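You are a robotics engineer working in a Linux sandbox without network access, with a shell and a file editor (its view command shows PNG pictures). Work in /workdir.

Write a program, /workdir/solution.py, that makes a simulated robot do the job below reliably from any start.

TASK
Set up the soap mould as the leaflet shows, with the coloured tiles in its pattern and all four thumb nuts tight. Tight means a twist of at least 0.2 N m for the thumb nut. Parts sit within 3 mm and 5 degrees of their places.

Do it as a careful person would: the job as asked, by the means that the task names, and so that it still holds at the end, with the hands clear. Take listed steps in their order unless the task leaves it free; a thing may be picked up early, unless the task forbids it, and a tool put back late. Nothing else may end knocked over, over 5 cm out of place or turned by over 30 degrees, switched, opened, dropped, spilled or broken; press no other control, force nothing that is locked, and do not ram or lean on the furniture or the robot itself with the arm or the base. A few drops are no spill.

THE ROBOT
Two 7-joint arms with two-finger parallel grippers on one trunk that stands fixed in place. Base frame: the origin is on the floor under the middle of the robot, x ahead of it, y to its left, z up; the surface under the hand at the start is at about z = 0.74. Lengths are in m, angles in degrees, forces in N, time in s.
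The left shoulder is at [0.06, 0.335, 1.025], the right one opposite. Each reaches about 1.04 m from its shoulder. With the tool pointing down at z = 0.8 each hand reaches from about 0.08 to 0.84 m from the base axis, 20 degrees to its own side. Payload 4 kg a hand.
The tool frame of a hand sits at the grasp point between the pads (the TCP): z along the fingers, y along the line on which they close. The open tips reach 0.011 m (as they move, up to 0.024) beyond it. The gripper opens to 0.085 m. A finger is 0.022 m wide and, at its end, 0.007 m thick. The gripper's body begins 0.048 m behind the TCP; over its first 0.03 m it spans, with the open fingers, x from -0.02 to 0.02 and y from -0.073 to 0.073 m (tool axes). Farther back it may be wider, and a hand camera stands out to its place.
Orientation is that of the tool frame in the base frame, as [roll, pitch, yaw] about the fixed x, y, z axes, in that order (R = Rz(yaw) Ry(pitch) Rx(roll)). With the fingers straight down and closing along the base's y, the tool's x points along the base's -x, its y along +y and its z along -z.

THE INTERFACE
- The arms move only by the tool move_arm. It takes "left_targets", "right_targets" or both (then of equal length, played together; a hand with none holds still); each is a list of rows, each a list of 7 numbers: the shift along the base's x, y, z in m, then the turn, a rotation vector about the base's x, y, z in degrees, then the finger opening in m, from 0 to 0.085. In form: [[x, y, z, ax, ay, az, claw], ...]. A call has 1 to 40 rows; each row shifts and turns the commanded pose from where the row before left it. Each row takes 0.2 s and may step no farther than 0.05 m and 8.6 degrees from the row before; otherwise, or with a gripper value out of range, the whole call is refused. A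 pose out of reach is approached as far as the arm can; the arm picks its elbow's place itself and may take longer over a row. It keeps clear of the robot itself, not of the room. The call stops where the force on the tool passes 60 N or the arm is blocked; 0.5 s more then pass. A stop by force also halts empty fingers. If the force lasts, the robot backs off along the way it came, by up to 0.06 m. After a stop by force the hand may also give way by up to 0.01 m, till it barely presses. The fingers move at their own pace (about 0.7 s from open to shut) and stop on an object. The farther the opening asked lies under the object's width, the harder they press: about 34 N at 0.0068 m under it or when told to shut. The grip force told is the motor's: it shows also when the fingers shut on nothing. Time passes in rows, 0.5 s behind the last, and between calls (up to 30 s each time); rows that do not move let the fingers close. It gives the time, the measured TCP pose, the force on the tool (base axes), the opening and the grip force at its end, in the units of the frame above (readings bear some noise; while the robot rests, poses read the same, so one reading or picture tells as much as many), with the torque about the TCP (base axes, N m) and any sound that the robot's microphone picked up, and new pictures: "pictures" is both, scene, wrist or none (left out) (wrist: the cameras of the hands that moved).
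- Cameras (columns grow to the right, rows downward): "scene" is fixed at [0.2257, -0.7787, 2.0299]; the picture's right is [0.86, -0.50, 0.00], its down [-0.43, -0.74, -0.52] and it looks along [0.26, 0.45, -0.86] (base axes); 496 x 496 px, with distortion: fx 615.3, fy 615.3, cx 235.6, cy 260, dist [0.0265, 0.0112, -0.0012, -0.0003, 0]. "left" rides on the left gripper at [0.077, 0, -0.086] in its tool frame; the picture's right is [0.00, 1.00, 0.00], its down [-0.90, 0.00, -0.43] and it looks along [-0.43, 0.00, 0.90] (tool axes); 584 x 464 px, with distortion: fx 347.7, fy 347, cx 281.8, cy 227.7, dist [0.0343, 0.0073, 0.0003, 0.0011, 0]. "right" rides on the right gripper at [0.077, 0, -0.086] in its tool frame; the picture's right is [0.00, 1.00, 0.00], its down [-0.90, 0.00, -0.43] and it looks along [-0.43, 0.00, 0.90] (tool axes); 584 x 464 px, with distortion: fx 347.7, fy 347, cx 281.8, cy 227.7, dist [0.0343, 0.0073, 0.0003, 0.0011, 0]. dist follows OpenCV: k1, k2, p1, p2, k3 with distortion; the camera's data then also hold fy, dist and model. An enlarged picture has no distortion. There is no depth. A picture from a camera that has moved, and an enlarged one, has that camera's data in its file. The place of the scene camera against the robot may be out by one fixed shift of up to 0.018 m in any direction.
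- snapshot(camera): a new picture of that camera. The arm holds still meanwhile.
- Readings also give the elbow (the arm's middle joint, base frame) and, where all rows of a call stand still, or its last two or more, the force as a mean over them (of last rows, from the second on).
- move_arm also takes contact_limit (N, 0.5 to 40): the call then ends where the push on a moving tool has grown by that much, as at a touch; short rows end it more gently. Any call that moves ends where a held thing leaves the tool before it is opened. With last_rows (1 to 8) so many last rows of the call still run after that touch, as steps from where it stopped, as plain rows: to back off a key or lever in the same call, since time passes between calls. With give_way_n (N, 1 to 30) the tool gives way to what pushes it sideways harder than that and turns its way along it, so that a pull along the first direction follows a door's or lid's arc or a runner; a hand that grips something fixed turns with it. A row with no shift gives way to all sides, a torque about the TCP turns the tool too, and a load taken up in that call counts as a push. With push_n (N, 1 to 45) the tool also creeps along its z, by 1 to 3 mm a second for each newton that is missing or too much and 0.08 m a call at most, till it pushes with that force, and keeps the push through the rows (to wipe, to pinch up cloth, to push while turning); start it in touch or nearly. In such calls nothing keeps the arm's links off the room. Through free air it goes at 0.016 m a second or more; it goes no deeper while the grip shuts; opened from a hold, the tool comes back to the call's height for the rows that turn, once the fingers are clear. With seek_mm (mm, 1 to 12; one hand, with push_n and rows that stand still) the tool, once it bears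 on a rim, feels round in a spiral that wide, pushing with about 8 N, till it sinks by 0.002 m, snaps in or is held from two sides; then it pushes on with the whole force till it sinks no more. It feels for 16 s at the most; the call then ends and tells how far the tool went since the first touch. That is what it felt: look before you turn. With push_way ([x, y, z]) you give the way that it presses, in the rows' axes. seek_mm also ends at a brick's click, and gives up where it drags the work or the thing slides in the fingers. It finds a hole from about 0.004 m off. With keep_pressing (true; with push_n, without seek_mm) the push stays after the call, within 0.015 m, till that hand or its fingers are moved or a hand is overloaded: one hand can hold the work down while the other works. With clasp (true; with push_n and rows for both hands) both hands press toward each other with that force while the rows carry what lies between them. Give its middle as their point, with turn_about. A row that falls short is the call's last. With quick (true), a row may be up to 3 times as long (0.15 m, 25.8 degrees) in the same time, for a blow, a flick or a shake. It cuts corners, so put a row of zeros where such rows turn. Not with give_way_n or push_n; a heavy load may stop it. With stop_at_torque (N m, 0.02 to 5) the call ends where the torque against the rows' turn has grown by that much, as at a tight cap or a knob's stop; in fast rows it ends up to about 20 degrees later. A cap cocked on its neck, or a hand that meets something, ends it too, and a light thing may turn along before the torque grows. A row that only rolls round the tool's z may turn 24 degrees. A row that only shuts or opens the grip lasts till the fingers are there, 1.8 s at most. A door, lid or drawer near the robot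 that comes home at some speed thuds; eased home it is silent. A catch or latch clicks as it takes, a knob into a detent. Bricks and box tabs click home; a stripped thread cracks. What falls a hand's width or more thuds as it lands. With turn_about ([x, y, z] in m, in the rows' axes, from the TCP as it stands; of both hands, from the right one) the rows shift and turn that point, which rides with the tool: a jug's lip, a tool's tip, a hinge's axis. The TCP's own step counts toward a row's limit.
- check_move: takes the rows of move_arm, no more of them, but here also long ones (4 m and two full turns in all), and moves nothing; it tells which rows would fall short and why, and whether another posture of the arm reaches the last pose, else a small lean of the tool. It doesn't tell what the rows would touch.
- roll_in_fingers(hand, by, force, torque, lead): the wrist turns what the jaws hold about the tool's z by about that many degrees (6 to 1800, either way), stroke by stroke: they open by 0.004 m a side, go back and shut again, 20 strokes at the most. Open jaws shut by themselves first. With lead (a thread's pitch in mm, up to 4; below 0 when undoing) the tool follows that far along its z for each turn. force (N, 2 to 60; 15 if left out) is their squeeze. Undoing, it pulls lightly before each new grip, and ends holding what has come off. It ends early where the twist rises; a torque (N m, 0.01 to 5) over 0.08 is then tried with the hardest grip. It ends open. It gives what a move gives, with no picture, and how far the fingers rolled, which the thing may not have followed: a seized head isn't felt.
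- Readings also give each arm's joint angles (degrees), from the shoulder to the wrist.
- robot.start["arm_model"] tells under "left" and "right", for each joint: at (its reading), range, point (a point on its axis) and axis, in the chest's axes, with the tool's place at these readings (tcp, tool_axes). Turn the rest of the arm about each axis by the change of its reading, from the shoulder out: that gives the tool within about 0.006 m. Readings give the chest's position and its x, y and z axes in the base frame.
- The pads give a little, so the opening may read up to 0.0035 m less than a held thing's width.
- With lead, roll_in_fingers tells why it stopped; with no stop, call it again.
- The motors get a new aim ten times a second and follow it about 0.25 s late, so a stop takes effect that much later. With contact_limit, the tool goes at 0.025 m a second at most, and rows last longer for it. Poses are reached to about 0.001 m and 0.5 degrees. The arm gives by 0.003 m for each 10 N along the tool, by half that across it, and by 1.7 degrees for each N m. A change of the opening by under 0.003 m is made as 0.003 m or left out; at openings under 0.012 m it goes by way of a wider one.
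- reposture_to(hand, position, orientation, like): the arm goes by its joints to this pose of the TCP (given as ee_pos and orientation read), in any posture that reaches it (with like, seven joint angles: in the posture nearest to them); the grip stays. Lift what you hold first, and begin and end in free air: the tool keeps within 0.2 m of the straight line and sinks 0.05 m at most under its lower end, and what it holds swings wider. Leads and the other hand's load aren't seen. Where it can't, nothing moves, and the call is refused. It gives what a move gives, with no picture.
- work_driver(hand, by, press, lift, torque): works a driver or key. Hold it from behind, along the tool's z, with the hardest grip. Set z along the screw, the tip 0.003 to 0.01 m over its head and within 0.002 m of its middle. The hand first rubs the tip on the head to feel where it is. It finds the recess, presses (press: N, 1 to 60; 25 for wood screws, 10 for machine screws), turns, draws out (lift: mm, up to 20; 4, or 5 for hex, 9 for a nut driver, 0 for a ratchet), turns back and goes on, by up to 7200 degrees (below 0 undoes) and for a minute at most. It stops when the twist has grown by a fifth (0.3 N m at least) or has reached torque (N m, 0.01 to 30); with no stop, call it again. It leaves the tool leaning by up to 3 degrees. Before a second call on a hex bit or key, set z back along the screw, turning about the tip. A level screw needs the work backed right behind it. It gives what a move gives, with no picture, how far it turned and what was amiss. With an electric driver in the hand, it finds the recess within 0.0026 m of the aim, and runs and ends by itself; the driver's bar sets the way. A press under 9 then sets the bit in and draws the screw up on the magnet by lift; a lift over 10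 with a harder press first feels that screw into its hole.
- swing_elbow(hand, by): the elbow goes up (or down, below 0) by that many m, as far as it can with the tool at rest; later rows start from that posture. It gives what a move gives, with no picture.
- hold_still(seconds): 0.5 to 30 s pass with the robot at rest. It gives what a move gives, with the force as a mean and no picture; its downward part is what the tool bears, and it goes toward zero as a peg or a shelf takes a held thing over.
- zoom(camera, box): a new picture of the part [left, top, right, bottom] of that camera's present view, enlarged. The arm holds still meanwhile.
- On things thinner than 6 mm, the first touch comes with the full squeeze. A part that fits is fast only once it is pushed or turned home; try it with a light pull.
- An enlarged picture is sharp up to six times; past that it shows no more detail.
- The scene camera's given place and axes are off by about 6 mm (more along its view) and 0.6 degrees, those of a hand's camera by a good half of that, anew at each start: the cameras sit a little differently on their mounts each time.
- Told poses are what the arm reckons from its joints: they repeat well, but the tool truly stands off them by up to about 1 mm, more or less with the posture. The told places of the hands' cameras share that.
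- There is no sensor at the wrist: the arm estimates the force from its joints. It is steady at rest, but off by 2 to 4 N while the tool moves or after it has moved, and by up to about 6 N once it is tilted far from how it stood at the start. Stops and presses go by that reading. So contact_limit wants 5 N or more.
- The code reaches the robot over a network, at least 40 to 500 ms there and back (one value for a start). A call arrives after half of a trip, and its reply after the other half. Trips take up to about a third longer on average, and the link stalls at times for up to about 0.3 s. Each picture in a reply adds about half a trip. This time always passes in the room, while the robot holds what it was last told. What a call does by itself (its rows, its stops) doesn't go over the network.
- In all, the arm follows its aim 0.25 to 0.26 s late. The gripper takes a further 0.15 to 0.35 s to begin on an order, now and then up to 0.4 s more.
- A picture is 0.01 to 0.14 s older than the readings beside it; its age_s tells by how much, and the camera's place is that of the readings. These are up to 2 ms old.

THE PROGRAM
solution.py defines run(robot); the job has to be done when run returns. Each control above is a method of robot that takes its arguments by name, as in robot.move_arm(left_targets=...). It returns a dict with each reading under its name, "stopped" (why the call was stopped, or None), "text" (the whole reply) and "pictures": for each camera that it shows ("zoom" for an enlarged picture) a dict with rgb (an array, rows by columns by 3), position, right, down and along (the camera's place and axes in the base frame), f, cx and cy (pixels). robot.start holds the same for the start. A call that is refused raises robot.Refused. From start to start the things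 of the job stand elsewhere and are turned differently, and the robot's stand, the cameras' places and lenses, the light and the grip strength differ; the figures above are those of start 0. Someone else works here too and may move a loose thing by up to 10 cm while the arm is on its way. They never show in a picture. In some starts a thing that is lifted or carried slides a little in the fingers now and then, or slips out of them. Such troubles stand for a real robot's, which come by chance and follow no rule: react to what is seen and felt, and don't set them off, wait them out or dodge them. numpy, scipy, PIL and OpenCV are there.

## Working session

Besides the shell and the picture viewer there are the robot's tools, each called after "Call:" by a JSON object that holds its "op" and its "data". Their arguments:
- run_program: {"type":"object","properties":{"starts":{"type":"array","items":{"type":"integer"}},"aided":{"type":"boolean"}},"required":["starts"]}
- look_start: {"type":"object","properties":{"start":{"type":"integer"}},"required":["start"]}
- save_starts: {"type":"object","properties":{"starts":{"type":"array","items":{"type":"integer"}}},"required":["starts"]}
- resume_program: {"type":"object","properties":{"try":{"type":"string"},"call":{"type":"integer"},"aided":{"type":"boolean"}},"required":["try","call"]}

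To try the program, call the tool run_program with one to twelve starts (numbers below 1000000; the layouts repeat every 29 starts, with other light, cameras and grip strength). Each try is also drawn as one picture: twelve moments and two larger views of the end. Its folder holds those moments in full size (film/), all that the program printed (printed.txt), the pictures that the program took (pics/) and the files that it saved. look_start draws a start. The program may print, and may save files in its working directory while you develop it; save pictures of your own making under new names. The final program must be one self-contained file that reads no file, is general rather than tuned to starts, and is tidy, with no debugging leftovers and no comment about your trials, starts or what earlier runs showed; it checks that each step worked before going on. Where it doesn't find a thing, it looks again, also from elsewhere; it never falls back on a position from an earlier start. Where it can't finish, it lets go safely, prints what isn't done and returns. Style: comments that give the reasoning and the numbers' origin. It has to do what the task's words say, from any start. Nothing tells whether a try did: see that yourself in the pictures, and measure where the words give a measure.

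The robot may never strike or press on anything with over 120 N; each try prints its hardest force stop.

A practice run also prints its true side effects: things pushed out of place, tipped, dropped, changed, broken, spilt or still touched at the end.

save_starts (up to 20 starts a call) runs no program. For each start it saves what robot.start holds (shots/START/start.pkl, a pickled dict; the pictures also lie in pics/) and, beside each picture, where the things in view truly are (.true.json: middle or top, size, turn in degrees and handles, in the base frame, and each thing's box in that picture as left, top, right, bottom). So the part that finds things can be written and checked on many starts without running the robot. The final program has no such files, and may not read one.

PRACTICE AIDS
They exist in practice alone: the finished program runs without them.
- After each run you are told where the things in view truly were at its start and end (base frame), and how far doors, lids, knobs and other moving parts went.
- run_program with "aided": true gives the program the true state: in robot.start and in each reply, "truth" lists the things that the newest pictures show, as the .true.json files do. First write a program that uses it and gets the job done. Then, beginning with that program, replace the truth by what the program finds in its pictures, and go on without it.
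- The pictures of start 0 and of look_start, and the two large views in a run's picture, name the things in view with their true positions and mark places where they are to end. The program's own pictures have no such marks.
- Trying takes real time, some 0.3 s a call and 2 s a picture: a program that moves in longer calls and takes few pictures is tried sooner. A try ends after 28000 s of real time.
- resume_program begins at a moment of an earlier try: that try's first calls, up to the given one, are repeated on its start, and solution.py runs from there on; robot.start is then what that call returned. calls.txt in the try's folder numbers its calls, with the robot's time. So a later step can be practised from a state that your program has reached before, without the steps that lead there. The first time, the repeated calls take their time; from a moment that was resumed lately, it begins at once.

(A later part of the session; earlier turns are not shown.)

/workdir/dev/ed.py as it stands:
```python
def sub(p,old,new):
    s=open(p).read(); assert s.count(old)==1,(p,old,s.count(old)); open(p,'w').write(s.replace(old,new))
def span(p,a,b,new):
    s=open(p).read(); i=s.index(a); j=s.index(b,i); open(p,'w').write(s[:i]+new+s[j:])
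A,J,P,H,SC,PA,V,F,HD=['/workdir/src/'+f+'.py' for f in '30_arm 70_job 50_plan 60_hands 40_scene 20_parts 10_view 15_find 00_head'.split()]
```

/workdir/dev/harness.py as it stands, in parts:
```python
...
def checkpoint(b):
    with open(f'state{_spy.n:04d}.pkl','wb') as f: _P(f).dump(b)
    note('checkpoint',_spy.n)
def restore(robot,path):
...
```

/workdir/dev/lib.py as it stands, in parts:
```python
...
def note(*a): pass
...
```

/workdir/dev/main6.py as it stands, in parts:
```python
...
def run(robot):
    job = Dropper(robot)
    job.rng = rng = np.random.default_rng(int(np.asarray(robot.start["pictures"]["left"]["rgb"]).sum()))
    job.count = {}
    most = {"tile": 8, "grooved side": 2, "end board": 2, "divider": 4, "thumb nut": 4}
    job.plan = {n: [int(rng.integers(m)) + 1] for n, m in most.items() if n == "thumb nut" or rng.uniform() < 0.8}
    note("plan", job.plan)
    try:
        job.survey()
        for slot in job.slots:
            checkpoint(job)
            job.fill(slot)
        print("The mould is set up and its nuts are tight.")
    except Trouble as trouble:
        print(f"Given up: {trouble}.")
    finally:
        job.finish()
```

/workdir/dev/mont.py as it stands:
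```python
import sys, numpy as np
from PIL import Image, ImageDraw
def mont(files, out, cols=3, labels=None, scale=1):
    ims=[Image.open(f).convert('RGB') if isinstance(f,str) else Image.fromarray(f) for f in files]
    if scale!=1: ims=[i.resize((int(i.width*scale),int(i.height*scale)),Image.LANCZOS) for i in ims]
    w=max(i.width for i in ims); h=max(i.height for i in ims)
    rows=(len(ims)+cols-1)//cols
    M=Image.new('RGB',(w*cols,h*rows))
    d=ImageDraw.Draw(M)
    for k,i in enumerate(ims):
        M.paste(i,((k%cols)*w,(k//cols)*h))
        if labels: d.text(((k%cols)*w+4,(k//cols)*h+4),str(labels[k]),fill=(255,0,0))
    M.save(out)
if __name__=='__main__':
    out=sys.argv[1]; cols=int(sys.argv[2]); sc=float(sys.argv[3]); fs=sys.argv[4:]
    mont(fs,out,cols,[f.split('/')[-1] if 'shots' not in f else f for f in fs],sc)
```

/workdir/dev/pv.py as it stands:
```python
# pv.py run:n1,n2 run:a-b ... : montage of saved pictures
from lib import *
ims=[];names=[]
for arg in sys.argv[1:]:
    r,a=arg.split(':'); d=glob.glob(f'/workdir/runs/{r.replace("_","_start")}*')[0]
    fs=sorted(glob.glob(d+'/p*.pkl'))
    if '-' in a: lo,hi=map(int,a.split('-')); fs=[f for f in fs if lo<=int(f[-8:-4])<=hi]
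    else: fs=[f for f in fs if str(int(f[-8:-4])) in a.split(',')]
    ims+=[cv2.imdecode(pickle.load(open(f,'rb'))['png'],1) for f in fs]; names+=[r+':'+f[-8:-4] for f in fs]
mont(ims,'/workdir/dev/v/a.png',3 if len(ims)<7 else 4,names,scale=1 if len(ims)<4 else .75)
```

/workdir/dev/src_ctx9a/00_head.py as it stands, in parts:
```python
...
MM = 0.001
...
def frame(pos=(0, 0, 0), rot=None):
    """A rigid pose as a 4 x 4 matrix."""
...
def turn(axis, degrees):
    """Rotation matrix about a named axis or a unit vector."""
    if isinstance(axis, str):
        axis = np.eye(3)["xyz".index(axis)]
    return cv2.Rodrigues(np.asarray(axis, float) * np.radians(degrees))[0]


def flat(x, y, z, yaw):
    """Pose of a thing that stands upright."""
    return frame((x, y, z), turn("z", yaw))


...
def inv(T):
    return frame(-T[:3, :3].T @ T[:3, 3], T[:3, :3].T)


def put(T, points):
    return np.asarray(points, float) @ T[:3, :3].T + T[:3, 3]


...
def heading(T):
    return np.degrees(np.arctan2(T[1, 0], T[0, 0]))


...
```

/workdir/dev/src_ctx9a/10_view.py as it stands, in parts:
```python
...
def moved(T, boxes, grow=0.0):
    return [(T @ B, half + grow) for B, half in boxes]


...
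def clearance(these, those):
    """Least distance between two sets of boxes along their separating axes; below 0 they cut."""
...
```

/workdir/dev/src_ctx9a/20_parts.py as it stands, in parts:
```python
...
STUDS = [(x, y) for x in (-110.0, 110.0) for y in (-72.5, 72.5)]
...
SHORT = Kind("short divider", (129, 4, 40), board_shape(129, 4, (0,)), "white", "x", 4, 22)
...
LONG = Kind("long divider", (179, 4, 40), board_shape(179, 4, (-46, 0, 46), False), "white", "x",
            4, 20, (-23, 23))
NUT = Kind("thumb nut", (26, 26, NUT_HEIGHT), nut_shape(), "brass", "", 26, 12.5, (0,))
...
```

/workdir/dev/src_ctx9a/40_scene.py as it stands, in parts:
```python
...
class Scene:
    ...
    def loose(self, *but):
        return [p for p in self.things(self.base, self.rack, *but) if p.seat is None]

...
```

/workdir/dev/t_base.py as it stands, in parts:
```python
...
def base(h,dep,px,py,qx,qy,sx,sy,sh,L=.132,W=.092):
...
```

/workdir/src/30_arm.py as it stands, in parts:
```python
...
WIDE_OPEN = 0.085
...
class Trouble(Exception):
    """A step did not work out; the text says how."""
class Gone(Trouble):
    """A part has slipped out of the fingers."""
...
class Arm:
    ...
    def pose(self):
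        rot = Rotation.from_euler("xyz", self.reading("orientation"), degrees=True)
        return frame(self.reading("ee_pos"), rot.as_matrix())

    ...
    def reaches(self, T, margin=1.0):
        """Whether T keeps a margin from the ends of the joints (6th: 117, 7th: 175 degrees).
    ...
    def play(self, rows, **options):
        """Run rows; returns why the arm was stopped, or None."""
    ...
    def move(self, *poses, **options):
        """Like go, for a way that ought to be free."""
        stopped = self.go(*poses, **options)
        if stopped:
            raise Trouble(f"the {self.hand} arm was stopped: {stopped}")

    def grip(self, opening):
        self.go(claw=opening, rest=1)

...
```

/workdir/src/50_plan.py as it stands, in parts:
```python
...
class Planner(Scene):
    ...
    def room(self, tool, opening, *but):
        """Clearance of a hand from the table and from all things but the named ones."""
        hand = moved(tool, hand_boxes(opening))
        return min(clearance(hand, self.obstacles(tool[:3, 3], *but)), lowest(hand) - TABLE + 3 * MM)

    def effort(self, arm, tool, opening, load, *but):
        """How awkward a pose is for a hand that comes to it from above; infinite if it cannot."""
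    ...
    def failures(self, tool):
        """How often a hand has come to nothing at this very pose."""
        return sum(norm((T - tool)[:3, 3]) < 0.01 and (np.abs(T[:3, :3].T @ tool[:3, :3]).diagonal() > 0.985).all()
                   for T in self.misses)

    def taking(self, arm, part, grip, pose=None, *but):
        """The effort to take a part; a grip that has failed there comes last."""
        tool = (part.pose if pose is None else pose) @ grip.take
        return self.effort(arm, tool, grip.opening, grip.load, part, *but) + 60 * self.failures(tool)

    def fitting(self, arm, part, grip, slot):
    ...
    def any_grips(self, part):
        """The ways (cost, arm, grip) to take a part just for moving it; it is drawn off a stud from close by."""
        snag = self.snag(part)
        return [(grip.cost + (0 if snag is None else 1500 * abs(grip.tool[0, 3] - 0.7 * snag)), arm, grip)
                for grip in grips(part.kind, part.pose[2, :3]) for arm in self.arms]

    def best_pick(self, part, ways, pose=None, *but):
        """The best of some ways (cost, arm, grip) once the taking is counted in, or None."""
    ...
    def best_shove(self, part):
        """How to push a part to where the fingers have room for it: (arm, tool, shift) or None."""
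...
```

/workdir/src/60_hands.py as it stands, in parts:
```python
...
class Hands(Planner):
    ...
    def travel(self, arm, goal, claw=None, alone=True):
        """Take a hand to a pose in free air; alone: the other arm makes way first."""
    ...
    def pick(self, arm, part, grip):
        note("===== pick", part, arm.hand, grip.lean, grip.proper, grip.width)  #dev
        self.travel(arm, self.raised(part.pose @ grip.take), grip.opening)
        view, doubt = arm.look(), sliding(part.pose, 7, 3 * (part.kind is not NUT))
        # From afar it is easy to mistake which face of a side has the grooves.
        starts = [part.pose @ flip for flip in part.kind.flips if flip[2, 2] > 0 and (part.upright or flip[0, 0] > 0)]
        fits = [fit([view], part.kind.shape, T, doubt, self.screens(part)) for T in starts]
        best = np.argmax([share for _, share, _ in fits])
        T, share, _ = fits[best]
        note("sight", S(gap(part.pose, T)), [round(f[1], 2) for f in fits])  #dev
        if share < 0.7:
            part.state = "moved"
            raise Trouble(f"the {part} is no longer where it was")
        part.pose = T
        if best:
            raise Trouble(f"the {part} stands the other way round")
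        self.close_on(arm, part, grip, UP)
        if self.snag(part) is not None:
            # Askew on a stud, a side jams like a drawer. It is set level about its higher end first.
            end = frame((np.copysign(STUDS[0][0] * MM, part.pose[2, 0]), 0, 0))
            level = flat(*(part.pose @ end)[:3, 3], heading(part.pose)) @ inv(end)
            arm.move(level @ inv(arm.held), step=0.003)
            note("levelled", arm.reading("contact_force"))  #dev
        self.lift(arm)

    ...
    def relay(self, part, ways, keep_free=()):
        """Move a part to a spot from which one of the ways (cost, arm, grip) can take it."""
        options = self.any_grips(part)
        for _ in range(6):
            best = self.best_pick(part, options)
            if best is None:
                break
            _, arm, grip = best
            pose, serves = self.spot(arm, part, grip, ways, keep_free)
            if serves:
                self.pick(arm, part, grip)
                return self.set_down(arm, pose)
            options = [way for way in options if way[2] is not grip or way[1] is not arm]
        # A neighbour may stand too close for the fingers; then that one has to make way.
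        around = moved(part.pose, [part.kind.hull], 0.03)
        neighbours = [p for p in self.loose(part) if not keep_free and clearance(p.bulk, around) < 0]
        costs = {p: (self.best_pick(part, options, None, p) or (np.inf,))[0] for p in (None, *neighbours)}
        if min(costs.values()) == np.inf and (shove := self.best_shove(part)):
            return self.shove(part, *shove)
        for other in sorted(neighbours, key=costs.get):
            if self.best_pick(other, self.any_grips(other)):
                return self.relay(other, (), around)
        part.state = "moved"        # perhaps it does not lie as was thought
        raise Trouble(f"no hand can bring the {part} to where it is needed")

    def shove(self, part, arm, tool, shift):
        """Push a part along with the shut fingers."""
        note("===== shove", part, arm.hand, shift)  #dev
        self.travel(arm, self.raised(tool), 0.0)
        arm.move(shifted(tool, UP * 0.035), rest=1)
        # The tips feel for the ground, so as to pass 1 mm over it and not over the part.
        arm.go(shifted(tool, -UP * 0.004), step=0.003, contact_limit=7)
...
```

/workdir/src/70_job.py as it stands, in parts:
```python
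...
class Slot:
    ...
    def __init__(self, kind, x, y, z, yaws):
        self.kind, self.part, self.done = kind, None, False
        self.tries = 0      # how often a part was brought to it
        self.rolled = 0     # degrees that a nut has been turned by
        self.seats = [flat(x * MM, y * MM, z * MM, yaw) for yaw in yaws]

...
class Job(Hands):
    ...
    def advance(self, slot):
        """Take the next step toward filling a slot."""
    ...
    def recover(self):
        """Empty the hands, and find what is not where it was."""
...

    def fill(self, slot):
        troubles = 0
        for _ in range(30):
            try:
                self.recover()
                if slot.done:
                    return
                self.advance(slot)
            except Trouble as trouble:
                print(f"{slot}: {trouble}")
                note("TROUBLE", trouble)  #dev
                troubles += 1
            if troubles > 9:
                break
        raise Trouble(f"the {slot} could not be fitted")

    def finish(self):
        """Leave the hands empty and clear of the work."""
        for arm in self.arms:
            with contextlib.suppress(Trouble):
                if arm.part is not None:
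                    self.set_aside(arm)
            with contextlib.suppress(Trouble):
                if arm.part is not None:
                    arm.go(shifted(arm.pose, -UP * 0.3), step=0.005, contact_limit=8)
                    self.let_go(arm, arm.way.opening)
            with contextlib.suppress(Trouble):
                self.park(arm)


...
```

```bash
cd /workdir/dev && python - <<'E'
from ed import *
sub(H,'''            # Askew on a stud, a side jams like a drawer. It is set level about its higher end first.
            end = frame((np.copysign(STUDS[0][0] * MM, part.pose[2, 0]), 0, 0))
            level = flat(*(part.pose @ end)[:3, 3], heading(part.pose)) @ inv(end)
            arm.move(level @ inv(arm.held), step=0.003)
''','''            # Askew on a stud, a side jams like a drawer. It is set upright, then level about its higher end.
            end = frame((np.copysign(STUDS[0][0] * MM, part.pose[2, 0]), 0, 0))
            pivot = flat(*(part.pose @ end)[:3, 3], heading(part.pose))
            for slope in (np.degrees(np.arcsin(part.pose[2, 0])), 0):
                arm.move(pivot @ frame(rot=turn("y", -slope)) @ inv(arm.held @ end), step=0.003)
''')
span(H,'''        # A neighbour may stand too close''','''        part.state = "moved"        # perhaps''','''        # A neighbour may stand too close for the fingers; then that one has to make way.
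        around = moved(part.pose, [part.kind.hull], 0.03)
        neighbours = [p for p in self.loose(part) if not keep_free and clearance(p.bulk, around) < 0]
        costs = {p: (self.best_pick(part, options, None, p) or (np.inf,))[0] for p in (None, *neighbours)}
        if min(costs.values()) == np.inf:
            if shove := self.best_shove(part):
                return self.shove(part, *shove)
            # For what has fallen between the dividers, these come out again, the long one first.
            walls = [slot for slot in self.slots if slot.kind in (SHORT, LONG) and slot.done]
            near = [slot for slot in walls if clearance(slot.part.bulk, around) < -0.005]
            if near and not keep_free:
                slot = walls[-1] if walls[-1].kind is LONG else near[0]
                wall, slot.part.seat, slot.part, slot.done = slot.part, None, None, False
                return self.relay(wall, (), around)
        for other in sorted(neighbours, key=costs.get):
            if self.best_pick(other, self.any_grips(other)):
                return self.relay(other, (), around)
''')
sub(J,'''        self.tries = 0      # how often a part was brought to it
''','''        self.steps = self.troubles = 0
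        self.tries = 0      # how often a part was brought to it
''')
span(J,'''    def fill(self, slot):''','''    def finish(self):''','''    def assemble(self):
        """Work on the first slot that is not done, again and again."""
        while slot := next((slot for slot in self.slots if not slot.done), None):
            if slot.steps > 40 or slot.troubles > 9:
                raise Trouble(f"the {slot} could not be fitted")
            if not slot.steps:  #dev
                checkpoint(self)  #dev
            slot.steps += 1
            try:
                self.recover()
                if not slot.done:
                    self.advance(slot)
            except Trouble as trouble:
                print(f"{slot}: {trouble}")
                note("TROUBLE", trouble)  #dev
                slot.troubles += 1

''')
sub(J,'''        for slot in job.slots:
            checkpoint(job)  #dev
            job.fill(slot)
''','''        job.assemble()
''')
sub('/workdir/dev/main6.py','''        for slot in job.slots:
            checkpoint(job)
            job.fill(slot)
''','''        job.assemble()
''')
E
grep -n "checkpoint\|===== " ../runs/026_start102/calls.log | tail -32 | cut -c1-90; grep -c . ../runs/024_start*/calls.log | tr '\n' ' '; for r in 024_start59 024_start62 024_start64 024_start75 024_start78; do echo $r; awk '/checkpoint/{c=$3} /pick thumb/{print c; exit}' ../runs/$r/calls.log; grep -c "===== slide" ../runs/$r/calls.log; done
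```

```text
473:   # ===== pick grooved side left 0 False 0.04
524:   # checkpoint 269
541:   # ===== pick end board left 0 True 0.01
580:   # checkpoint 301
596:   # ===== pick end board left 0 False 0.04
622:   # ===== DROP end board 1.0081 [0.48, 0.11, 0.86] [94.45, 0.4, 115.71]
665:   # checkpoint 344
666:   # ===== pick short divider left 0 True 0.004
697:   # checkpoint 363
698:   # ===== pick short divider left 0 True 0.004
710:   # ===== DROP short divider 0.411 [0.64, 0.22, 0.88] [-4.62, -170.99, 135.7]
743:   # ===== pick short divider left 0 True 0.004
777:   # checkpoint 407
778:   # ===== pick short divider left 12 False 0.04
826:   # checkpoint 440
827:   # ===== pick long divider left 0 True 0.004
864:   # checkpoint 463
865:   # ===== pick thumb nut left 0 True 0.026
877:   # ===== DROP thumb nut 0.9847 [0.7, 0.09, 0.84] [-109.83, -71.96, 102.2]
962:   # ===== pick thumb nut right 0 True 0.026
983:   # ===== pick thumb nut left 0 True 0.026
1013:   # ===== tighten left
1083:   # checkpoint 580
1084:   # ===== pick thumb nut right 0 True 0.026
1110:   # ===== tighten right
1170:   # checkpoint 635
1171:   # ===== pick thumb nut right 12 True 0.026
1189:   # ===== pick thumb nut left 0 True 0.026
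1217:   # ===== tighten left
1279:   # checkpoint 704
1280:   # ===== pick thumb nut left 24 False 0.026
1322:   # ===== tighten left
../runs/024_start56/calls.log:464 ../runs/024_start57/calls.log:931 ../runs/024_start59/calls.log:1394 ../runs/024_start60/calls.log:1055 ../runs/024_start62/calls.log:1072 ../runs/024_start64/calls.log:1105 ../runs/024_start67/calls.log:1117 ../runs/024_start68/calls.log:1129 ../runs/024_start74/calls.log:1219 ../runs/024_start75/calls.log:1037 ../runs/024_start77/calls.log:36 ../runs/024_start78/calls.log:1070 024_start59
473
1
024_start62
370
1
024_start64
361
1
024_start75
351
0
024_start78
367
1
```

```bash
cd /workdir/dev && cat > main8.py <<'E'


class Dropper(Job):
    def hover(self, arm, seat, height, aside=0.0):
        if arm.part.kind is NUT and self.plan:
            x, y = self.plan.pop(0)
            part = arm.part
            goal = self.base.pose @ frame((x * MM, y * MM, 0.095), seat[:3, :3]) @ inv(arm.held)
            if arm.reaches(goal):
                self.travel(arm, goal)
                arm.part = None
                arm.grip(0.04)
                part.pose, part.state = arm.pose @ arm.held, "fallen"
                note("===== DROP", part, x, y)
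                for slot in self.slots:
                    slot.steps = slot.troubles = 1
                raise Gone("dropped")
        super().hover(arm, seat, height, aside)

    def tighten(self, slot):
        slot.done = True

    def inspect(self, part):
        views = super().inspect(part)
        note("===== LIES", part, part.state, put(inv(self.base.pose), part.middle) * 1e3, part.pose[2, :3])
        return views


def run(robot):
    job = restore(robot, "/workdir/runs/026_start102/state0463.pkl")
    job.__class__ = Dropper
    for arm in job.arms:
        arm.aim, arm.claw, arm.part = arm.pose, min(arm.opening, WIDE_OPEN), None
    for slot in job.slots:
        slot.steps = slot.troubles = 0
    job.plan = [(-69, 31), (30, -50), (42, 3), (100, 62), (-100, -60)]
    try:
        job.assemble()
    except Trouble as trouble:
        print(f"Given up: {trouble}.")
    finally:
        job.finish()
E
./mk dev/main8.py
```

```text
(no output)
```

Call:
{"op": "resume_program", "data": {"try": "026_start102", "call": 463}}

```text
start 102: the program ran to its end; ended at 2797 s after 842 calls; force stops 0; side effects: none; picture: runs/029_start102/film.png
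truly, at the start (base frame, m): soap mould base middle [0.568, 0.068, 0.772], turned -24.0 degrees; mould tile middle [0.658, -0.278, 0.749], turned -75.0 degrees; mould tile middle [0.542, -0.298, 0.749], turned -77.0 degrees; mould tile middle [0.652, -0.354, 0.749], turned 50.0 degrees; mould tile middle [0.364, -0.057, 0.749], turned -91.0 degrees; mould tile middle [0.632, -0.495, 0.749], turned 160.0 degrees; mould tile middle [0.418, -0.269, 0.749], turned -122.0 degrees; mould tile middle [0.414, -0.181, 0.749], turned 159.0 degrees; mould tile middle [0.398, -0.375, 0.749], turned 11.0 degrees; grooved side middle [0.43, 0.348, 0.76], turned -92.0 degrees; grooved side middle [0.366, 0.461, 0.76], turned 95.0 degrees; end board middle [0.626, 0.531, 0.745], turned 103.0 degrees; end board middle [0.502, 0.32, 0.76], turned -172.0 degrees; short divider middle [0.662, 0.38, 0.768], turned 4.0 degrees; short divider middle [0.665, 0.338, 0.768], turned 4.0 degrees; short divider middle [0.667, 0.296, 0.768], turned 4.0 degrees
truly, at the end (base frame, m): soap mould base middle [0.568, 0.068, 0.772], turned -24.0 degrees; mould tile middle [0.517, 0.125, 0.761], turned -24.0 degrees; mould tile middle [0.576, 0.03, 0.761], turned -23.0 degrees; mould tile middle [0.601, 0.088, 0.761], turned 157.0 degrees; mould tile middle [0.492, 0.067, 0.761], turned -23.0 degrees; mould tile middle [0.644, 0.069, 0.761], turned 156.0 degrees; mould tile middle [0.534, 0.048, 0.761], turned -24.0 degrees; mould tile middle [0.559, 0.106, 0.761], turned 156.0 degrees; mould tile middle [0.619, 0.011, 0.761], turned 156.0 degrees; grooved side middle [0.539, 0.004, 0.775], turned 156.0 degrees; grooved side middle [0.596, 0.133, 0.775], turned -24.0 degrees; end board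 middle [0.479, 0.107, 0.775], turned -24.0 degrees; end board middle [0.656, 0.031, 0.775], turned 156.0 degrees; short divider middle [0.501, -0.118, 0.76], turned 90.0 degrees; short divider middle [0.579, -0.119, 0.76], turned 30.0 degrees; short divider middle [0.525, 0.087, 0.775], turned -114.0 degrees
thumb nut at (-110, -72) mm on the base: dropped
thumb nut at (-110, -72) mm on the base: the thumb nut is nowhere to be seen
thumb nut at (-110, -72) mm on the base: dropped
long divider at (0, 0) mm on the base: the thumb nut could not be gripped: it is not between the fingers
thumb nut at (-110, -72) mm on the base: dropped
thumb nut at (-110, -72) mm on the base: the thumb nut could not be gripped: it is not between the fingers
thumb nut at (-110, -72) mm on the base: the thumb nut could not be gripped: it is not between the fingers
thumb nut at (-110, -72) mm on the base: the thumb nut could not be gripped: it is not between the fingers
thumb nut at (-110, -72) mm on the base: the thumb nut could not be gripped: it is not between the fingers
long divider at (0, 0) mm on the base: the thumb nut is no longer where it was
thumb nut at (-110, -72) mm on the base: dropped
thumb nut at (-110, -72) mm on the base: dropped
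long divider at (0, 0) mm on the base: the short divider could not be gripped: the fingers met something
short divider at (-46, 0) mm on the base: no hand can bring the thumb nut to where it is needed
short divider at (-46, 0) mm on the base: the thumb nut could not be gripped: it is not between the fingers
short divider at (-46, 0) mm on the base: no hand can bring the thumb nut to where it is needed
short divider at (-46, 0) mm on the base: no hand can bring the thumb nut to where it is needed
short divider at (-46, 0) mm on the base: no hand can bring the thumb nut to where it is needed
short divider at (-46, 0) mm on the base: no hand can bring the thumb nut to where it is needed
short divider at (-46, 0) mm on the base: no hand can bring the thumb nut to where it is needed
short divider at (-46, 0) mm on the base: no hand can bring the thumb nut to where it is needed
short divider at (-46, 0) mm on the base: no hand can bring the thumb nut to where it is needed
Given up: the short divider at (-46, 0) mm on the base could not be fitted.
```

```bash
cd /workdir/dev; awk '/^[0-9]/{n=$1} /=====|TROUBLE|# grip|located|seated|sight/{$1="";print n,$0}' ../runs/029_start102/calls.log | cut -c1-125 | head -150
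```

```text
  ===== pick thumb nut left 0 True 0.026
2  sight [0.37, -0.94, 0.0, 0.0, 0.0, 0.0] [1.0]
5  grip 0.0251 [0.15, -0.5, -0.79, -0.2, 0.1, -0.16]
8  ===== DROP thumb nut -69 31
8  TROUBLE dropped
15  located thumb nut 1.35 [0.59, 0.03, 0.77] [0.59, -0.69, 0.43] 12
28  located thumb nut 1.73 [0.64, -0.04, 0.8] [-0.18, 0.11, 0.98] 17
40  located thumb nut 1.32 [0.5, 0.18, 0.78] [-0.2, 0.01, 0.98] 11
55  located thumb nut 1.74 [0.6, 0.04, 0.8] [-0.79, -0.53, 0.3] 16
55  TROUBLE the thumb nut is nowhere to be seen
55  ===== pick thumb nut right 0 True 0.026
57  sight [-2.28, -0.59, 0.0, 0.0, 0.0, 0.0] [0.92]
60  grip 0.0257 [0.11, 0.29, -0.19, -0.4, 0.1, -0.16]
68  ===== pick thumb nut left 0 True 0.026
71  sight [0.36, 1.3, 0.0, 0.0, 0.0, 0.0] [0.96]
74  grip 0.0257 [-0.02, -0.26, 0.21, -0.1, 0.1, 0.2]
77  ===== DROP thumb nut 30 -50
77  TROUBLE dropped
85  located thumb nut 2.01 [0.55, 0.09, 0.79] [-0.73, 0.52, -0.45] 11
93  located thumb nut 2.44 [0.54, 0.09, 0.78] [-0.66, 0.52, -0.54] 4
93  ===== LIES thumb nut known [31.04, -11.19, 39.95] [0.0, 0.84, -0.54]
93  ===== pick long divider left 0 True 0.004
95  sight [0.94, -1.26, 0.0, 0.0, 0.0, 0.8] [1.0]
98  grip 0.004 [0.01, -0.29, 0.42, -0.2, -0.0, 0.47]
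107  ===== pick thumb nut left 12 False 0.015
110  sight [-0.05, 0.0, 0.12, 0.0, 0.0, 0.0] [0.85]
113  grip 0.0 [0.02, 0.05, 0.37, -0.32, -0.18, 0.01]
115  TROUBLE the thumb nut could not be gripped: it is not between the fingers
123  located thumb nut 2.47 [0.54, 0.08, 0.78] [0.61, 0.49, -0.62] 8
131  located thumb nut 2.45 [0.54, 0.08, 0.78] [-0.76, 0.01, -0.65] 4
131  ===== LIES thumb nut known [25.89, -3.41, 31.46] [-0.0, 0.76, -0.65]
131  ===== pick short divider right 0 True 0.004
134  sight [1.25, 0.57, 0.0, 0.0, 0.0, -0.21] [0.99]
137  grip 0.004 [0.95, -0.28, 0.32, -0.0, -0.1, -0.13]
146  ===== pick short divider right 0 True 0.004
148  sight [-1.22, 0.02, 0.0, 0.0, 0.0, -0.09] [1.0]
151  grip 0.004 [0.4, 0.47, 0.12, 0.2, 0.2, -0.12]
167  located short divider 2.49 [0.55, -0.13, 0.74] [0.0, 1.0, -0.0] 7
175  located short divider 2.59 [0.55, -0.13, 0.74] [0.0, 1.0, -0.0] 5
175  ===== LIES short divider known [-79.94, 188.72, 2.0] [0.0, 1.0, -0.0]
183  located short divider 2.47 [0.48, -0.12, 0.74] [0.0, -1.0, 0.0] 5
190  located short divider 2.36 [0.48, -0.12, 0.74] [-0.0, -1.0, -0.0] 3
190  ===== LIES short divider known [-13.65, 199.99, 2.0] [-0.0, -1.0, -0.0]
190  ===== pick thumb nut left 24 False 0.026
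194  sight [0.55, 0.0, 0.55, 0.0, 0.0, 0.0] [0.96]
197  grip 0.0251 [-0.19, 1.31, -0.04, -0.17, -0.28, 0.11]
205  ===== pick short divider right 0 False 0.04
208  sight [1.08, 0.0, -0.36, 0.0, -0.17, 0.0] [0.98]
213  grip 0.04 [0.31, -0.11, 0.78, 0.1, -0.1, -0.3]
221  grip 0.004 [-0.34, 0.4, 0.09, 0.31, 0.02, 0.04]
236  seated short divider [0.84, 0.27, -0.07, 0.03, -0.47, 0.05] 0.9738 229
236  ===== pick short divider right 0 False 0.04
240  sight [-2.71, 0.0, 2.04, -0.0, 3.46, 0.0] [0.99]
245  grip 0.04 [-0.44, -0.58, 0.98, 0.0, 0.1, -0.16]
254  grip 0.004 [-0.59, 0.12, -0.37, -0.08, 0.09, -0.17]
272  seated short divider [-0.09, -0.9, -0.55, -0.31, 0.46, -0.02] 0.9797 246
272  ===== pick long divider left 0 True 0.004
274  sight [-0.57, -0.01, 0.0, 0.0, 0.0, 0.0] [1.0]
277  grip 0.004 [0.42, 0.08, -0.48, 0.0, -0.1, 0.33]
290  seated long divider [-0.0, 0.11, -0.2, 0.65, 0.31, 0.16] 0.9968 314
290  ===== pick thumb nut right 12 True 0.026
293  sight [0.65, 1.52, 0.0, 0.0, 0.0, 0.0] [1.0]
296  grip 0.0251 [0.35, 0.45, -0.52, 0.23, -0.1, 0.16]
303  ===== pick thumb nut left 0 True 0.026
306  sight [0.2, -0.1, 0.0, 0.0, 0.0, 0.0] [0.99]
309  grip 0.0251 [0.15, -0.4, -0.39, -0.1, -0.0, 0.3]
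313  ===== DROP thumb nut 42 3
313  TROUBLE dropped
321  located thumb nut 2.17 [0.55, 0.08, 0.78] [-0.8, 0.59, 0.11] 11
329  located thumb nut 2.3 [0.55, 0.08, 0.78] [-0.0, 1.0, 0.1] 5
329  ===== LIES thumb nut known [23.84, -9.15, 44.05] [-0.0, 1.0, 0.1]
329  ===== pick thumb nut right 0 False 0.015
332  sight [-2.58, 0.0, -0.65, 0.0, 0.0, 0.0] [1.0]
335  grip 0.0189 [0.38, 1.66, -0.23, -0.71, -0.21, -0.07]
337  TROUBLE the thumb nut could not be gripped: it is not between the fingers
344  located thumb nut 2.3 [0.55, 0.08, 0.78] [-0.0, 1.0, 0.09] 9
351  located thumb nut 2.33 [0.55, 0.08, 0.78] [0.0, 1.0, 0.08] 4
351  ===== LIES thumb nut known [23.63, -9.46, 44.46] [0.0, 1.0, 0.08]
351  ===== pick thumb nut right 12 False 0.015
354  sight [-2.46, -0.0, -0.38, 0.0, 0.0, 0.0] [0.97]
357  grip 0.0183 [0.78, 2.24, -0.3, -0.25, -0.05, -0.17]
359  TROUBLE the thumb nut could not be gripped: it is not between the fingers
367  located thumb nut 2.26 [0.55, 0.08, 0.78] [-0.0, 1.0, 0.08] 12
374  located thumb nut 2.36 [0.55, 0.08, 0.78] [-0.13, 0.99, 0.08] 6
374  ===== LIES thumb nut known [23.37, -9.36, 43.96] [-0.0, 1.0, 0.08]
374  ===== pick thumb nut right 12 False 0.015
377  sight [0.91, 0.0, -0.15, 0.0, 0.0, 0.0] [1.0]
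380  grip 0.0189 [0.86, 2.3, 0.36, -0.32, 0.05, 0.13]
382  TROUBLE the thumb nut could not be gripped: it is not between the fingers
391  located thumb nut 2.1 [0.55, 0.08, 0.78] [0.0, 1.0, 0.02] 11
399  located thumb nut 2.25 [0.55, 0.08, 0.78] [-0.0, 1.0, 0.01] 5
399  ===== LIES thumb nut known [22.93, -8.83, 43.27] [0.0, 1.0, 0.01]
399  ===== pick thumb nut right 24 False 0.015
402  sight [-2.22, -0.0, -0.25, 0.0, 0.0, 0.0] [1.0]
405  grip 0.0189 [-0.19, 0.24, -0.3, 0.2, -0.3, 0.33]
407  TROUBLE the thumb nut could not be gripped: it is not between the fingers
414  located thumb nut 2.2 [0.55, 0.08, 0.78] [0.0, 1.0, 0.07] 11
422  located thumb nut 2.29 [0.55, 0.08, 0.78] [0.0, 1.0, 0.08] 5
422  ===== LIES thumb nut known [23.45, -10.67, 44.44] [0.0, 1.0, 0.08]
422  ===== pick long divider left 0 True 0.004
424  sight [-1.63, -0.2, 0.0, 0.0, 0.0, 0.09] [1.0]
427  grip 0.004 [0.2, -0.03, -0.28, 0.0, -0.3, 0.21]
435  ===== pick thumb nut right 24 False 0.015
438  sight [-6.62, 0.0, -5.8, 0.0, 0.0, 0.0] [0.47]
438  TROUBLE the thumb nut is no longer where it was
445  located thumb nut 2.45 [0.55, 0.07, 0.76] [-0.1, -0.39, 0.92] 8
453  located thumb nut 2.49 [0.54, 0.07, 0.76] [-0.34, -0.34, 0.88] 4
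453  ===== LIES thumb nut known [22.16, 2.04, 28.53] [0.0, 0.48, 0.88]
453  ===== pick short divider right 0 True 0.004
456  sight [-1.26, 0.74, 0.0, 0.0, 0.0, -0.08] [1.0]
459  grip 0.004 [-0.8, 0.19, 0.22, -0.2, 0.3, -0.16]
468  ===== pick short divider right 0 True 0.004
471  sight [1.06, -0.75, 0.0, 0.0, 0.0, -0.08] [1.0]
474  grip 0.004 [-0.62, 0.14, -0.28, 0.2, 0.1, -0.36]
482  ===== pick thumb nut left 12 True 0.026
485  sight [-0.07, -0.31, 0.0, 0.0, 0.0, 0.0] [1.0]
488  grip 0.0251 [0.11, 0.02, -0.58, -0.11, -0.32, -0.02]
495  ===== pick short divider right 0 True 0.004
498  sight [-0.77, 0.48, 0.0, 0.0, 0.0, -0.01] [0.99]
501  grip 0.004 [0.44, -0.1, 0.42, -0.3, 0.1, -0.1]
515  seated short divider [-0.38, -0.31, 0.05, 0.11, 0.93, -0.08] 0.9959 243
515  ===== pick short divider right 0 True 0.004
517  sight [1.18, 0.68, 0.0, 0.0, 0.0, 0.05] [1.0]
520  grip 0.004 [-0.31, 0.12, -0.48, -0.1, -0.1, -0.06]
533  seated short divider [0.4, 0.56, -0.7, 0.53, 0.05, -0.11] 0.9748 238
533  ===== pick long divider left 0 True 0.004
536  sight [-0.71, 0.11, 0.0, 0.0, 0.0, 0.06] [1.0]
539  grip 0.004 [0.02, 0.1, 0.12, 0.2, 0.1, 0.3]
555  seated long divider [-0.13, 0.3, -0.11, 0.28, 0.43, 0.49] 0.9894 284
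555  ===== pick thumb nut left 0 True 0.026
557  sight [-0.06, -0.25, 0.0, 0.0, 0.0, 0.0] [0.96]
560  grip 0.0251 [0.35, -0.08, -0.39, -0.3, -0.0, 0.1]
563  ===== DROP thumb nut 100 62
563  TROUBLE dropped
570  located thumb nut 1.79 [0.46, 0.05, 0.81] [0.36, 0.27, 0.89] 15
584  located thumb nut 1.86 [0.61, 0.06, 0.82] [0.55, 0.82, -0.15] 20
595  located thumb nut 1.1519 [0.52, 0.11, 0.79] [0.35, 0.84, 0.42] 12
610  located thumb nut 2.13 [0.48, 0.06, 0.8] [0.08, 0.98, 0.16] 21
618  located thumb nut 2.11 [0.47, 0.06, 0.81] [0.4, 0.49, -0.78] 7
618  ===== LIES thumb nut known [92.46, 51.01, 68.95] [-0.0, 0.63, -0.78]
618  ===== pick thumb nut right 24 False 0.026
621  sight [0.47, -0.17, 0.0, 0.0, 0.0, 0.0] [0.83]
624  grip 0.0257 [0.07, -0.01, 0.13, -0.04, 0.08, 0.22]
632  grip 0.0257 [0.33, -0.22, -0.1, 0.02, -0.07, 0.1]
637  ===== DROP thumb nut -100 -60
637  TROUBLE dropped
644  located thumb nut 2.49 [0.64, 0.04, 0.78] [0.77, -0.27, 0.58] 12
652  located thumb nut 2.32 [0.64, 0.04, 0.78] [0.01, 0.81, 0.59] 5
652  ===== LIES thumb nut known [-78.01, -11.35, 42.92] [-0.0, 0.81, 0.59]
652  ===== pick long divider left 0 True 0.004
```

```bash
cd /workdir/dev && awk '/^[0-9]/{n=$1} n>=652&&/=====|TROUBLE|# grip|seated|sight|stands/{$1="";print n,$0}' ../runs/029_start102/calls.log | cut -c1-125 | head -40; python pv.py 029_102:9-15 029_102:29-40
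```

```text
652  ===== LIES thumb nut known [-78.01, -11.35, 42.92] [-0.0, 0.81, 0.59]
652  ===== pick long divider left 0 True 0.004
654  sight [-0.48, 0.28, 0.0, 0.0, 0.0, -0.63] [1.0]
657  grip 0.004 [0.23, -0.54, -0.28, -0.2, 0.1, 0.14]
665  stands [-0.02, 0.08, 0.0, 0.0, 0.0, -0.02] 0.9948
665  ===== pick short divider right 0 True 0.004
668  sight [0.18, 0.28, 0.0, 0.0, 0.0, -0.02] [0.99]
672  TROUBLE the short divider could not be gripped: the fingers met something
687  ===== LIES short divider known [-46.75, 0.95, 35.34] [0.0, 0.05, 1.0]
687  seated short divider [-0.66, -0.77, -0.14, 0.12, 0.34, 0.14] 0.9474 342
687  ===== pick short divider right 0 True 0.004
690  sight [-0.21, -0.55, 0.0, 0.0, 0.0, 0.05] [0.98]
693  grip 0.004 [-0.52, 0.46, -0.48, 0.0, 0.0, 0.28]
702  stands [0.76, -1.28, 0.0, 0.0, 0.0, 0.51] 0.984
702  TROUBLE no hand can bring the thumb nut to where it is needed
719  ===== LIES thumb nut known [-54.47, 14.65, 32.23] [-0.0, 1.0, 0.1]
719  ===== pick thumb nut left 0 False 0.026
722  sight [0.75, 0.0, -0.26, 0.0, 0.0, 0.0] [0.98]
725  grip 0.0 [0.86, 1.37, -7.14, -0.13, 0.52, -0.27]
727  TROUBLE the thumb nut could not be gripped: it is not between the fingers
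741  ===== LIES thumb nut known [-41.9, 5.85, 30.65] [-0.0, 0.67, -0.74]
741  ===== pick short divider right 0 True 0.004
744  sight [0.93, 0.23, 0.0, 0.0, 0.0, -0.1] [0.99]
747  grip 0.004 [-0.26, 0.04, -0.08, -0.0, 0.0, -0.07]
755  stands [0.35, 0.58, 0.0, 0.0, 0.0, 0.11] 1.0
755  TROUBLE no hand can bring the thumb nut to where it is needed
771  ===== LIES thumb nut known [-41.93, 5.61, 30.61] [-0.0, 0.67, -0.74]
771  TROUBLE no hand can bring the thumb nut to where it is needed
785  ===== LIES thumb nut known [-42.18, 5.66, 30.22] [0.0, 0.67, -0.74]
785  TROUBLE no hand can bring the thumb nut to where it is needed
799  ===== LIES thumb nut known [-42.31, 5.96, 30.33] [0.0, 0.68, -0.74]
799  TROUBLE no hand can bring the thumb nut to where it is needed
813  ===== LIES thumb nut known [-42.26, 5.73, 30.11] [-0.0, 0.68, -0.74]
813  TROUBLE no hand can bring the thumb nut to where it is needed
827  ===== LIES thumb nut known [-42.22, 5.66, 29.96] [0.0, 0.67, -0.74]
827  TROUBLE no hand can bring the thumb nut to where it is needed
841  ===== LIES thumb nut known [-42.38, 5.83, 29.89] [0.0, 0.69, -0.73]
841  TROUBLE no hand can bring the thumb nut to where it is needed
```

View /workdir/dev/v/a.png

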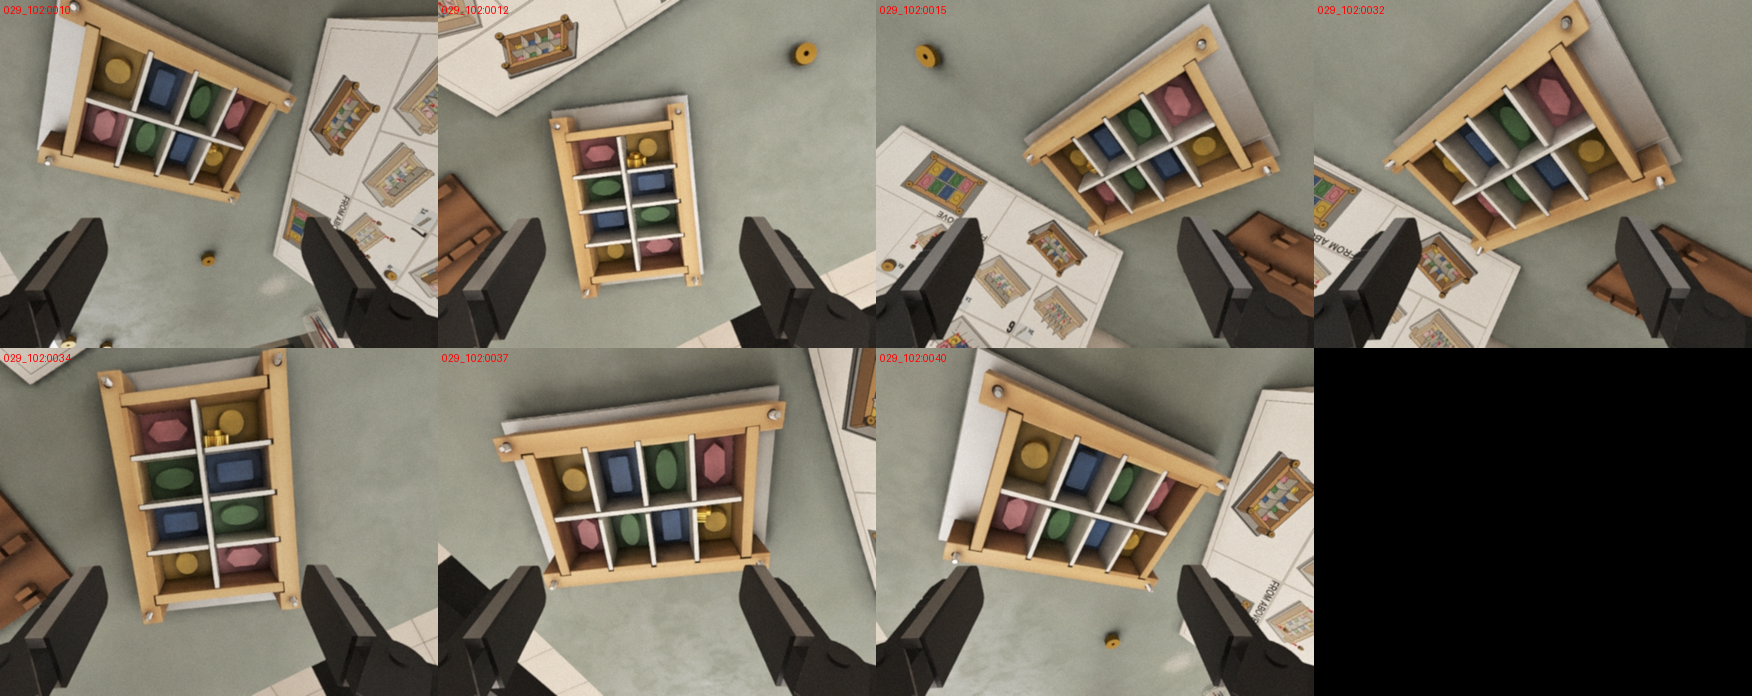

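```bash
cd /workdir/dev && python - <<'E'
from ed import *
sub(P,'''        return self.effort(arm, tool, grip.opening, grip.load, part, *but) + 60 * self.failures(tool)
''','''        effort = self.effort(arm, tool, grip.opening, grip.load, part, *but)
        # The fingers must not close on a neighbour as well.
        if effort == np.inf or self.room(tool, grip.width, part, *but) < -2 * MM:
            return np.inf
        return effort + 60 * self.failures(tool)
''')
E
cat lib.py | head -20; ls cache | tr '\n' ' ' | cut -c1-300; cat v/d1.txt v/d2.txt | cut -c1-110 | head -40
```

```text
import glob,pickle,sys,os
from scipy.optimize import least_squares
for _f in sorted(glob.glob('/workdir/src/[0-8]*.py')): exec(compile(open(_f).read(),_f,'exec'))
sys.path.insert(0,'/workdir/dev')
from mont import mont
def load(f,mount=LENS):
    p=pickle.load(open(f,'rb'))
    if 'png' in p: p['rgb']=cv2.imdecode(p['png'],1)
    r=p['r']; h=p['hand']; w=r[h+'_grip_width']; tool=frame(r[h+'_ee_pos'],Rotation.from_euler('xyz',r[h+'_orientation'],degrees=True).as_matrix())
    v=View(p,tool@mount,moved(tool,hand_boxes(w)[:8],.5*MM)); v.r=r; v.hand=h; v.opening=w; v.tool=tool
    v.told=frame(p['position'],np.c_[p['right'],p['down'],p['along']])
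    return v
def note(*a): pass
def S(d): return show(d)
def draw(v,items,sc=2,others=(),img=None):
    im=cv2.resize(v.rgb.astype(np.uint8),None,fx=sc,fy=sc,interpolation=cv2.INTER_CUBIC) if img is None else img
    for sh,T in items:
        P,D=sh.shown(v,T,others)
        for u in v.pixels(put(T,P)):
            cv2.circle(im,(int(round(((u[0]+.5)*sc-.5)*16)),int(round(((u[1]+.5)*sc-.5)*16))),14,(255,0,0),-1,cv2.LINE_AA,4)
after0.pkl after1.pkl after10.pkl after11.pkl after12.pkl after13.pkl after14.pkl after15.pkl after16.pkl after17.pkl after18.pkl after19.pkl after2.pkl after20.pkl after21.pkl after22.pkl after23.pkl after24.pkl after25.pkl after26.pkl after27.pkl after28.pkl after29.pkl after3.pkl after30.pkl afte
29 5s 822 yeR blR grR piR piR grR48>(0.54,-0.18) grR blR24 yeR grL grL enL12 enL12 shL shL shL loL SLIDE0,-12 
30 4s 862 yeR blR grL12 piR piR grR24*>(0.48,-0.12) grR blR12 yeR12 grL grR24 enL24 enL shL24 shL12 shL12 loL1
31 4s 734 yeR blR grR piR piR grR blR yeR12 grL grR12 enL12 enL shL shL shL loL thR thR thR>(0.48,-0.12) thL t
32 5s 815 yeR blR grR piR piR grR12 blR yeR grL grL enL enR24 shL shL shL loL thR thR thR thR>(0.48,-0.16) thL
33 4s 750 yeR blR grR piL piR grR blR24*>(0.48,-0.12) blR yeR12 grL grL enL12 enL shL shL shL loL SLIDE-2,-2 t
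34 5s 923 yeR blR grR piL piR grR blR yeR grL grL enL enL shL shL shL loL thR>(0.48,-0.12) thL thR thR12>(0.48
35 4s 890 yeR12 blL grL piR24 piR24 grR24 blR>(0.54,-0.10) blL12 yeR>(0.54,-0.10) yeL12 grL SLIDE-10,-6 grL12 
36 4s 697 yeR blR grR piR piR grR24 blR yeR12*>(0.38,-0.12) yeR grL grL enL enL shL shL shL loL thR thR thR th
37 5s 883 yeR blR grR piL piR grL blR yeR grL grL enL enL shL shL shL loL thR thL thR thR>(0.48,-0.12) thL
38 4s 956 yeR blR grR24 piL24 piR grR24 blR24 yeR>(0.48,-0.12) yeL36 grL grR enL enL36 shL shL12 shL24 loL12 S
39 5s 864 yeL blL grL piL piR grR blR yeR12 grL grL enL enL shL shL shL loL thR thR thR>(0.48,-0.12) thL thR12
40 4s 668 yeR blR grR piR piR12 grR12 blR yeL grL grL enL12 enL12 shL shL shL loL thR thR thL thR12>(0.44,-0.1
41 4s 727 yeR blR grL piL piR grL blR yeR grL grL enL enL shL shL shL loL thR thL thL thR
42 4s 892 yeR blR grR12 piL piR12 grR24*>(0.52,-0.12) grR12 blR12 yeR36*>(0.52,-0.12) yeL12 grL grL>(0.52,0.22
43 4s 722 yeR blR grR piR piR grR blR yeR grL grR12 enR enL shL shL shL loL thR thR thR thR
44 6s 885 yeR blR grR piR piR12 grR blR yeR grL grL enL enL*~ shL shL shL loL thL thR thR thR12>(0.48,-0.12) t
45 6s 1078 yeR36>(0.48,-0.02) yeL24 blL grL piR piR12>(0.48,-0.18) piL12 grL36 blL12 yeR12 grL grL SLIDE-8,2 e
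46 8s 966 yeR blR grL piR piL12 grR blR12 yeR24 grL grL enL enL12*>(0.44,0.12) enL*~>(0.48,-0.16) enL shL shL 
47 4s 781 yeR blR grR piR24 piR36>(0.46,-0.08) piR grR blR yeR grL grR enL24 enL shR12 shL12 shL loL thR thR t
48 4s 883 yeR blR grR piR12 piR36*>(0.52,-0.18) piR grR blR yeR grR grL36 enL>(0.48,0.12) enR enL shR24 shL24 
49 6s 811 yeR blR grR piR piR grL24 blR12 yeR grL grL enL24 enL*~ shL shL shL loL SLIDE2,-12 thR thR thR thR24
50 3s 702 yeR blR grR piR piR grR blR yeR grL grR12 enL12 enL shL12 shL shL loL thR thR thL thR
51 4s 760 yeR blR grR piR piR grR blR yeR grL grR12 enL12 enL shL12 shL shL loL thR thR thR12>(0.48,-0.12) thL
52 4s 768 yeR blR grR piR piR grR12 blR yeR grL grL enL enL shL shL shL loL thR thR thR>(0.42,-0.12) thL thR
```

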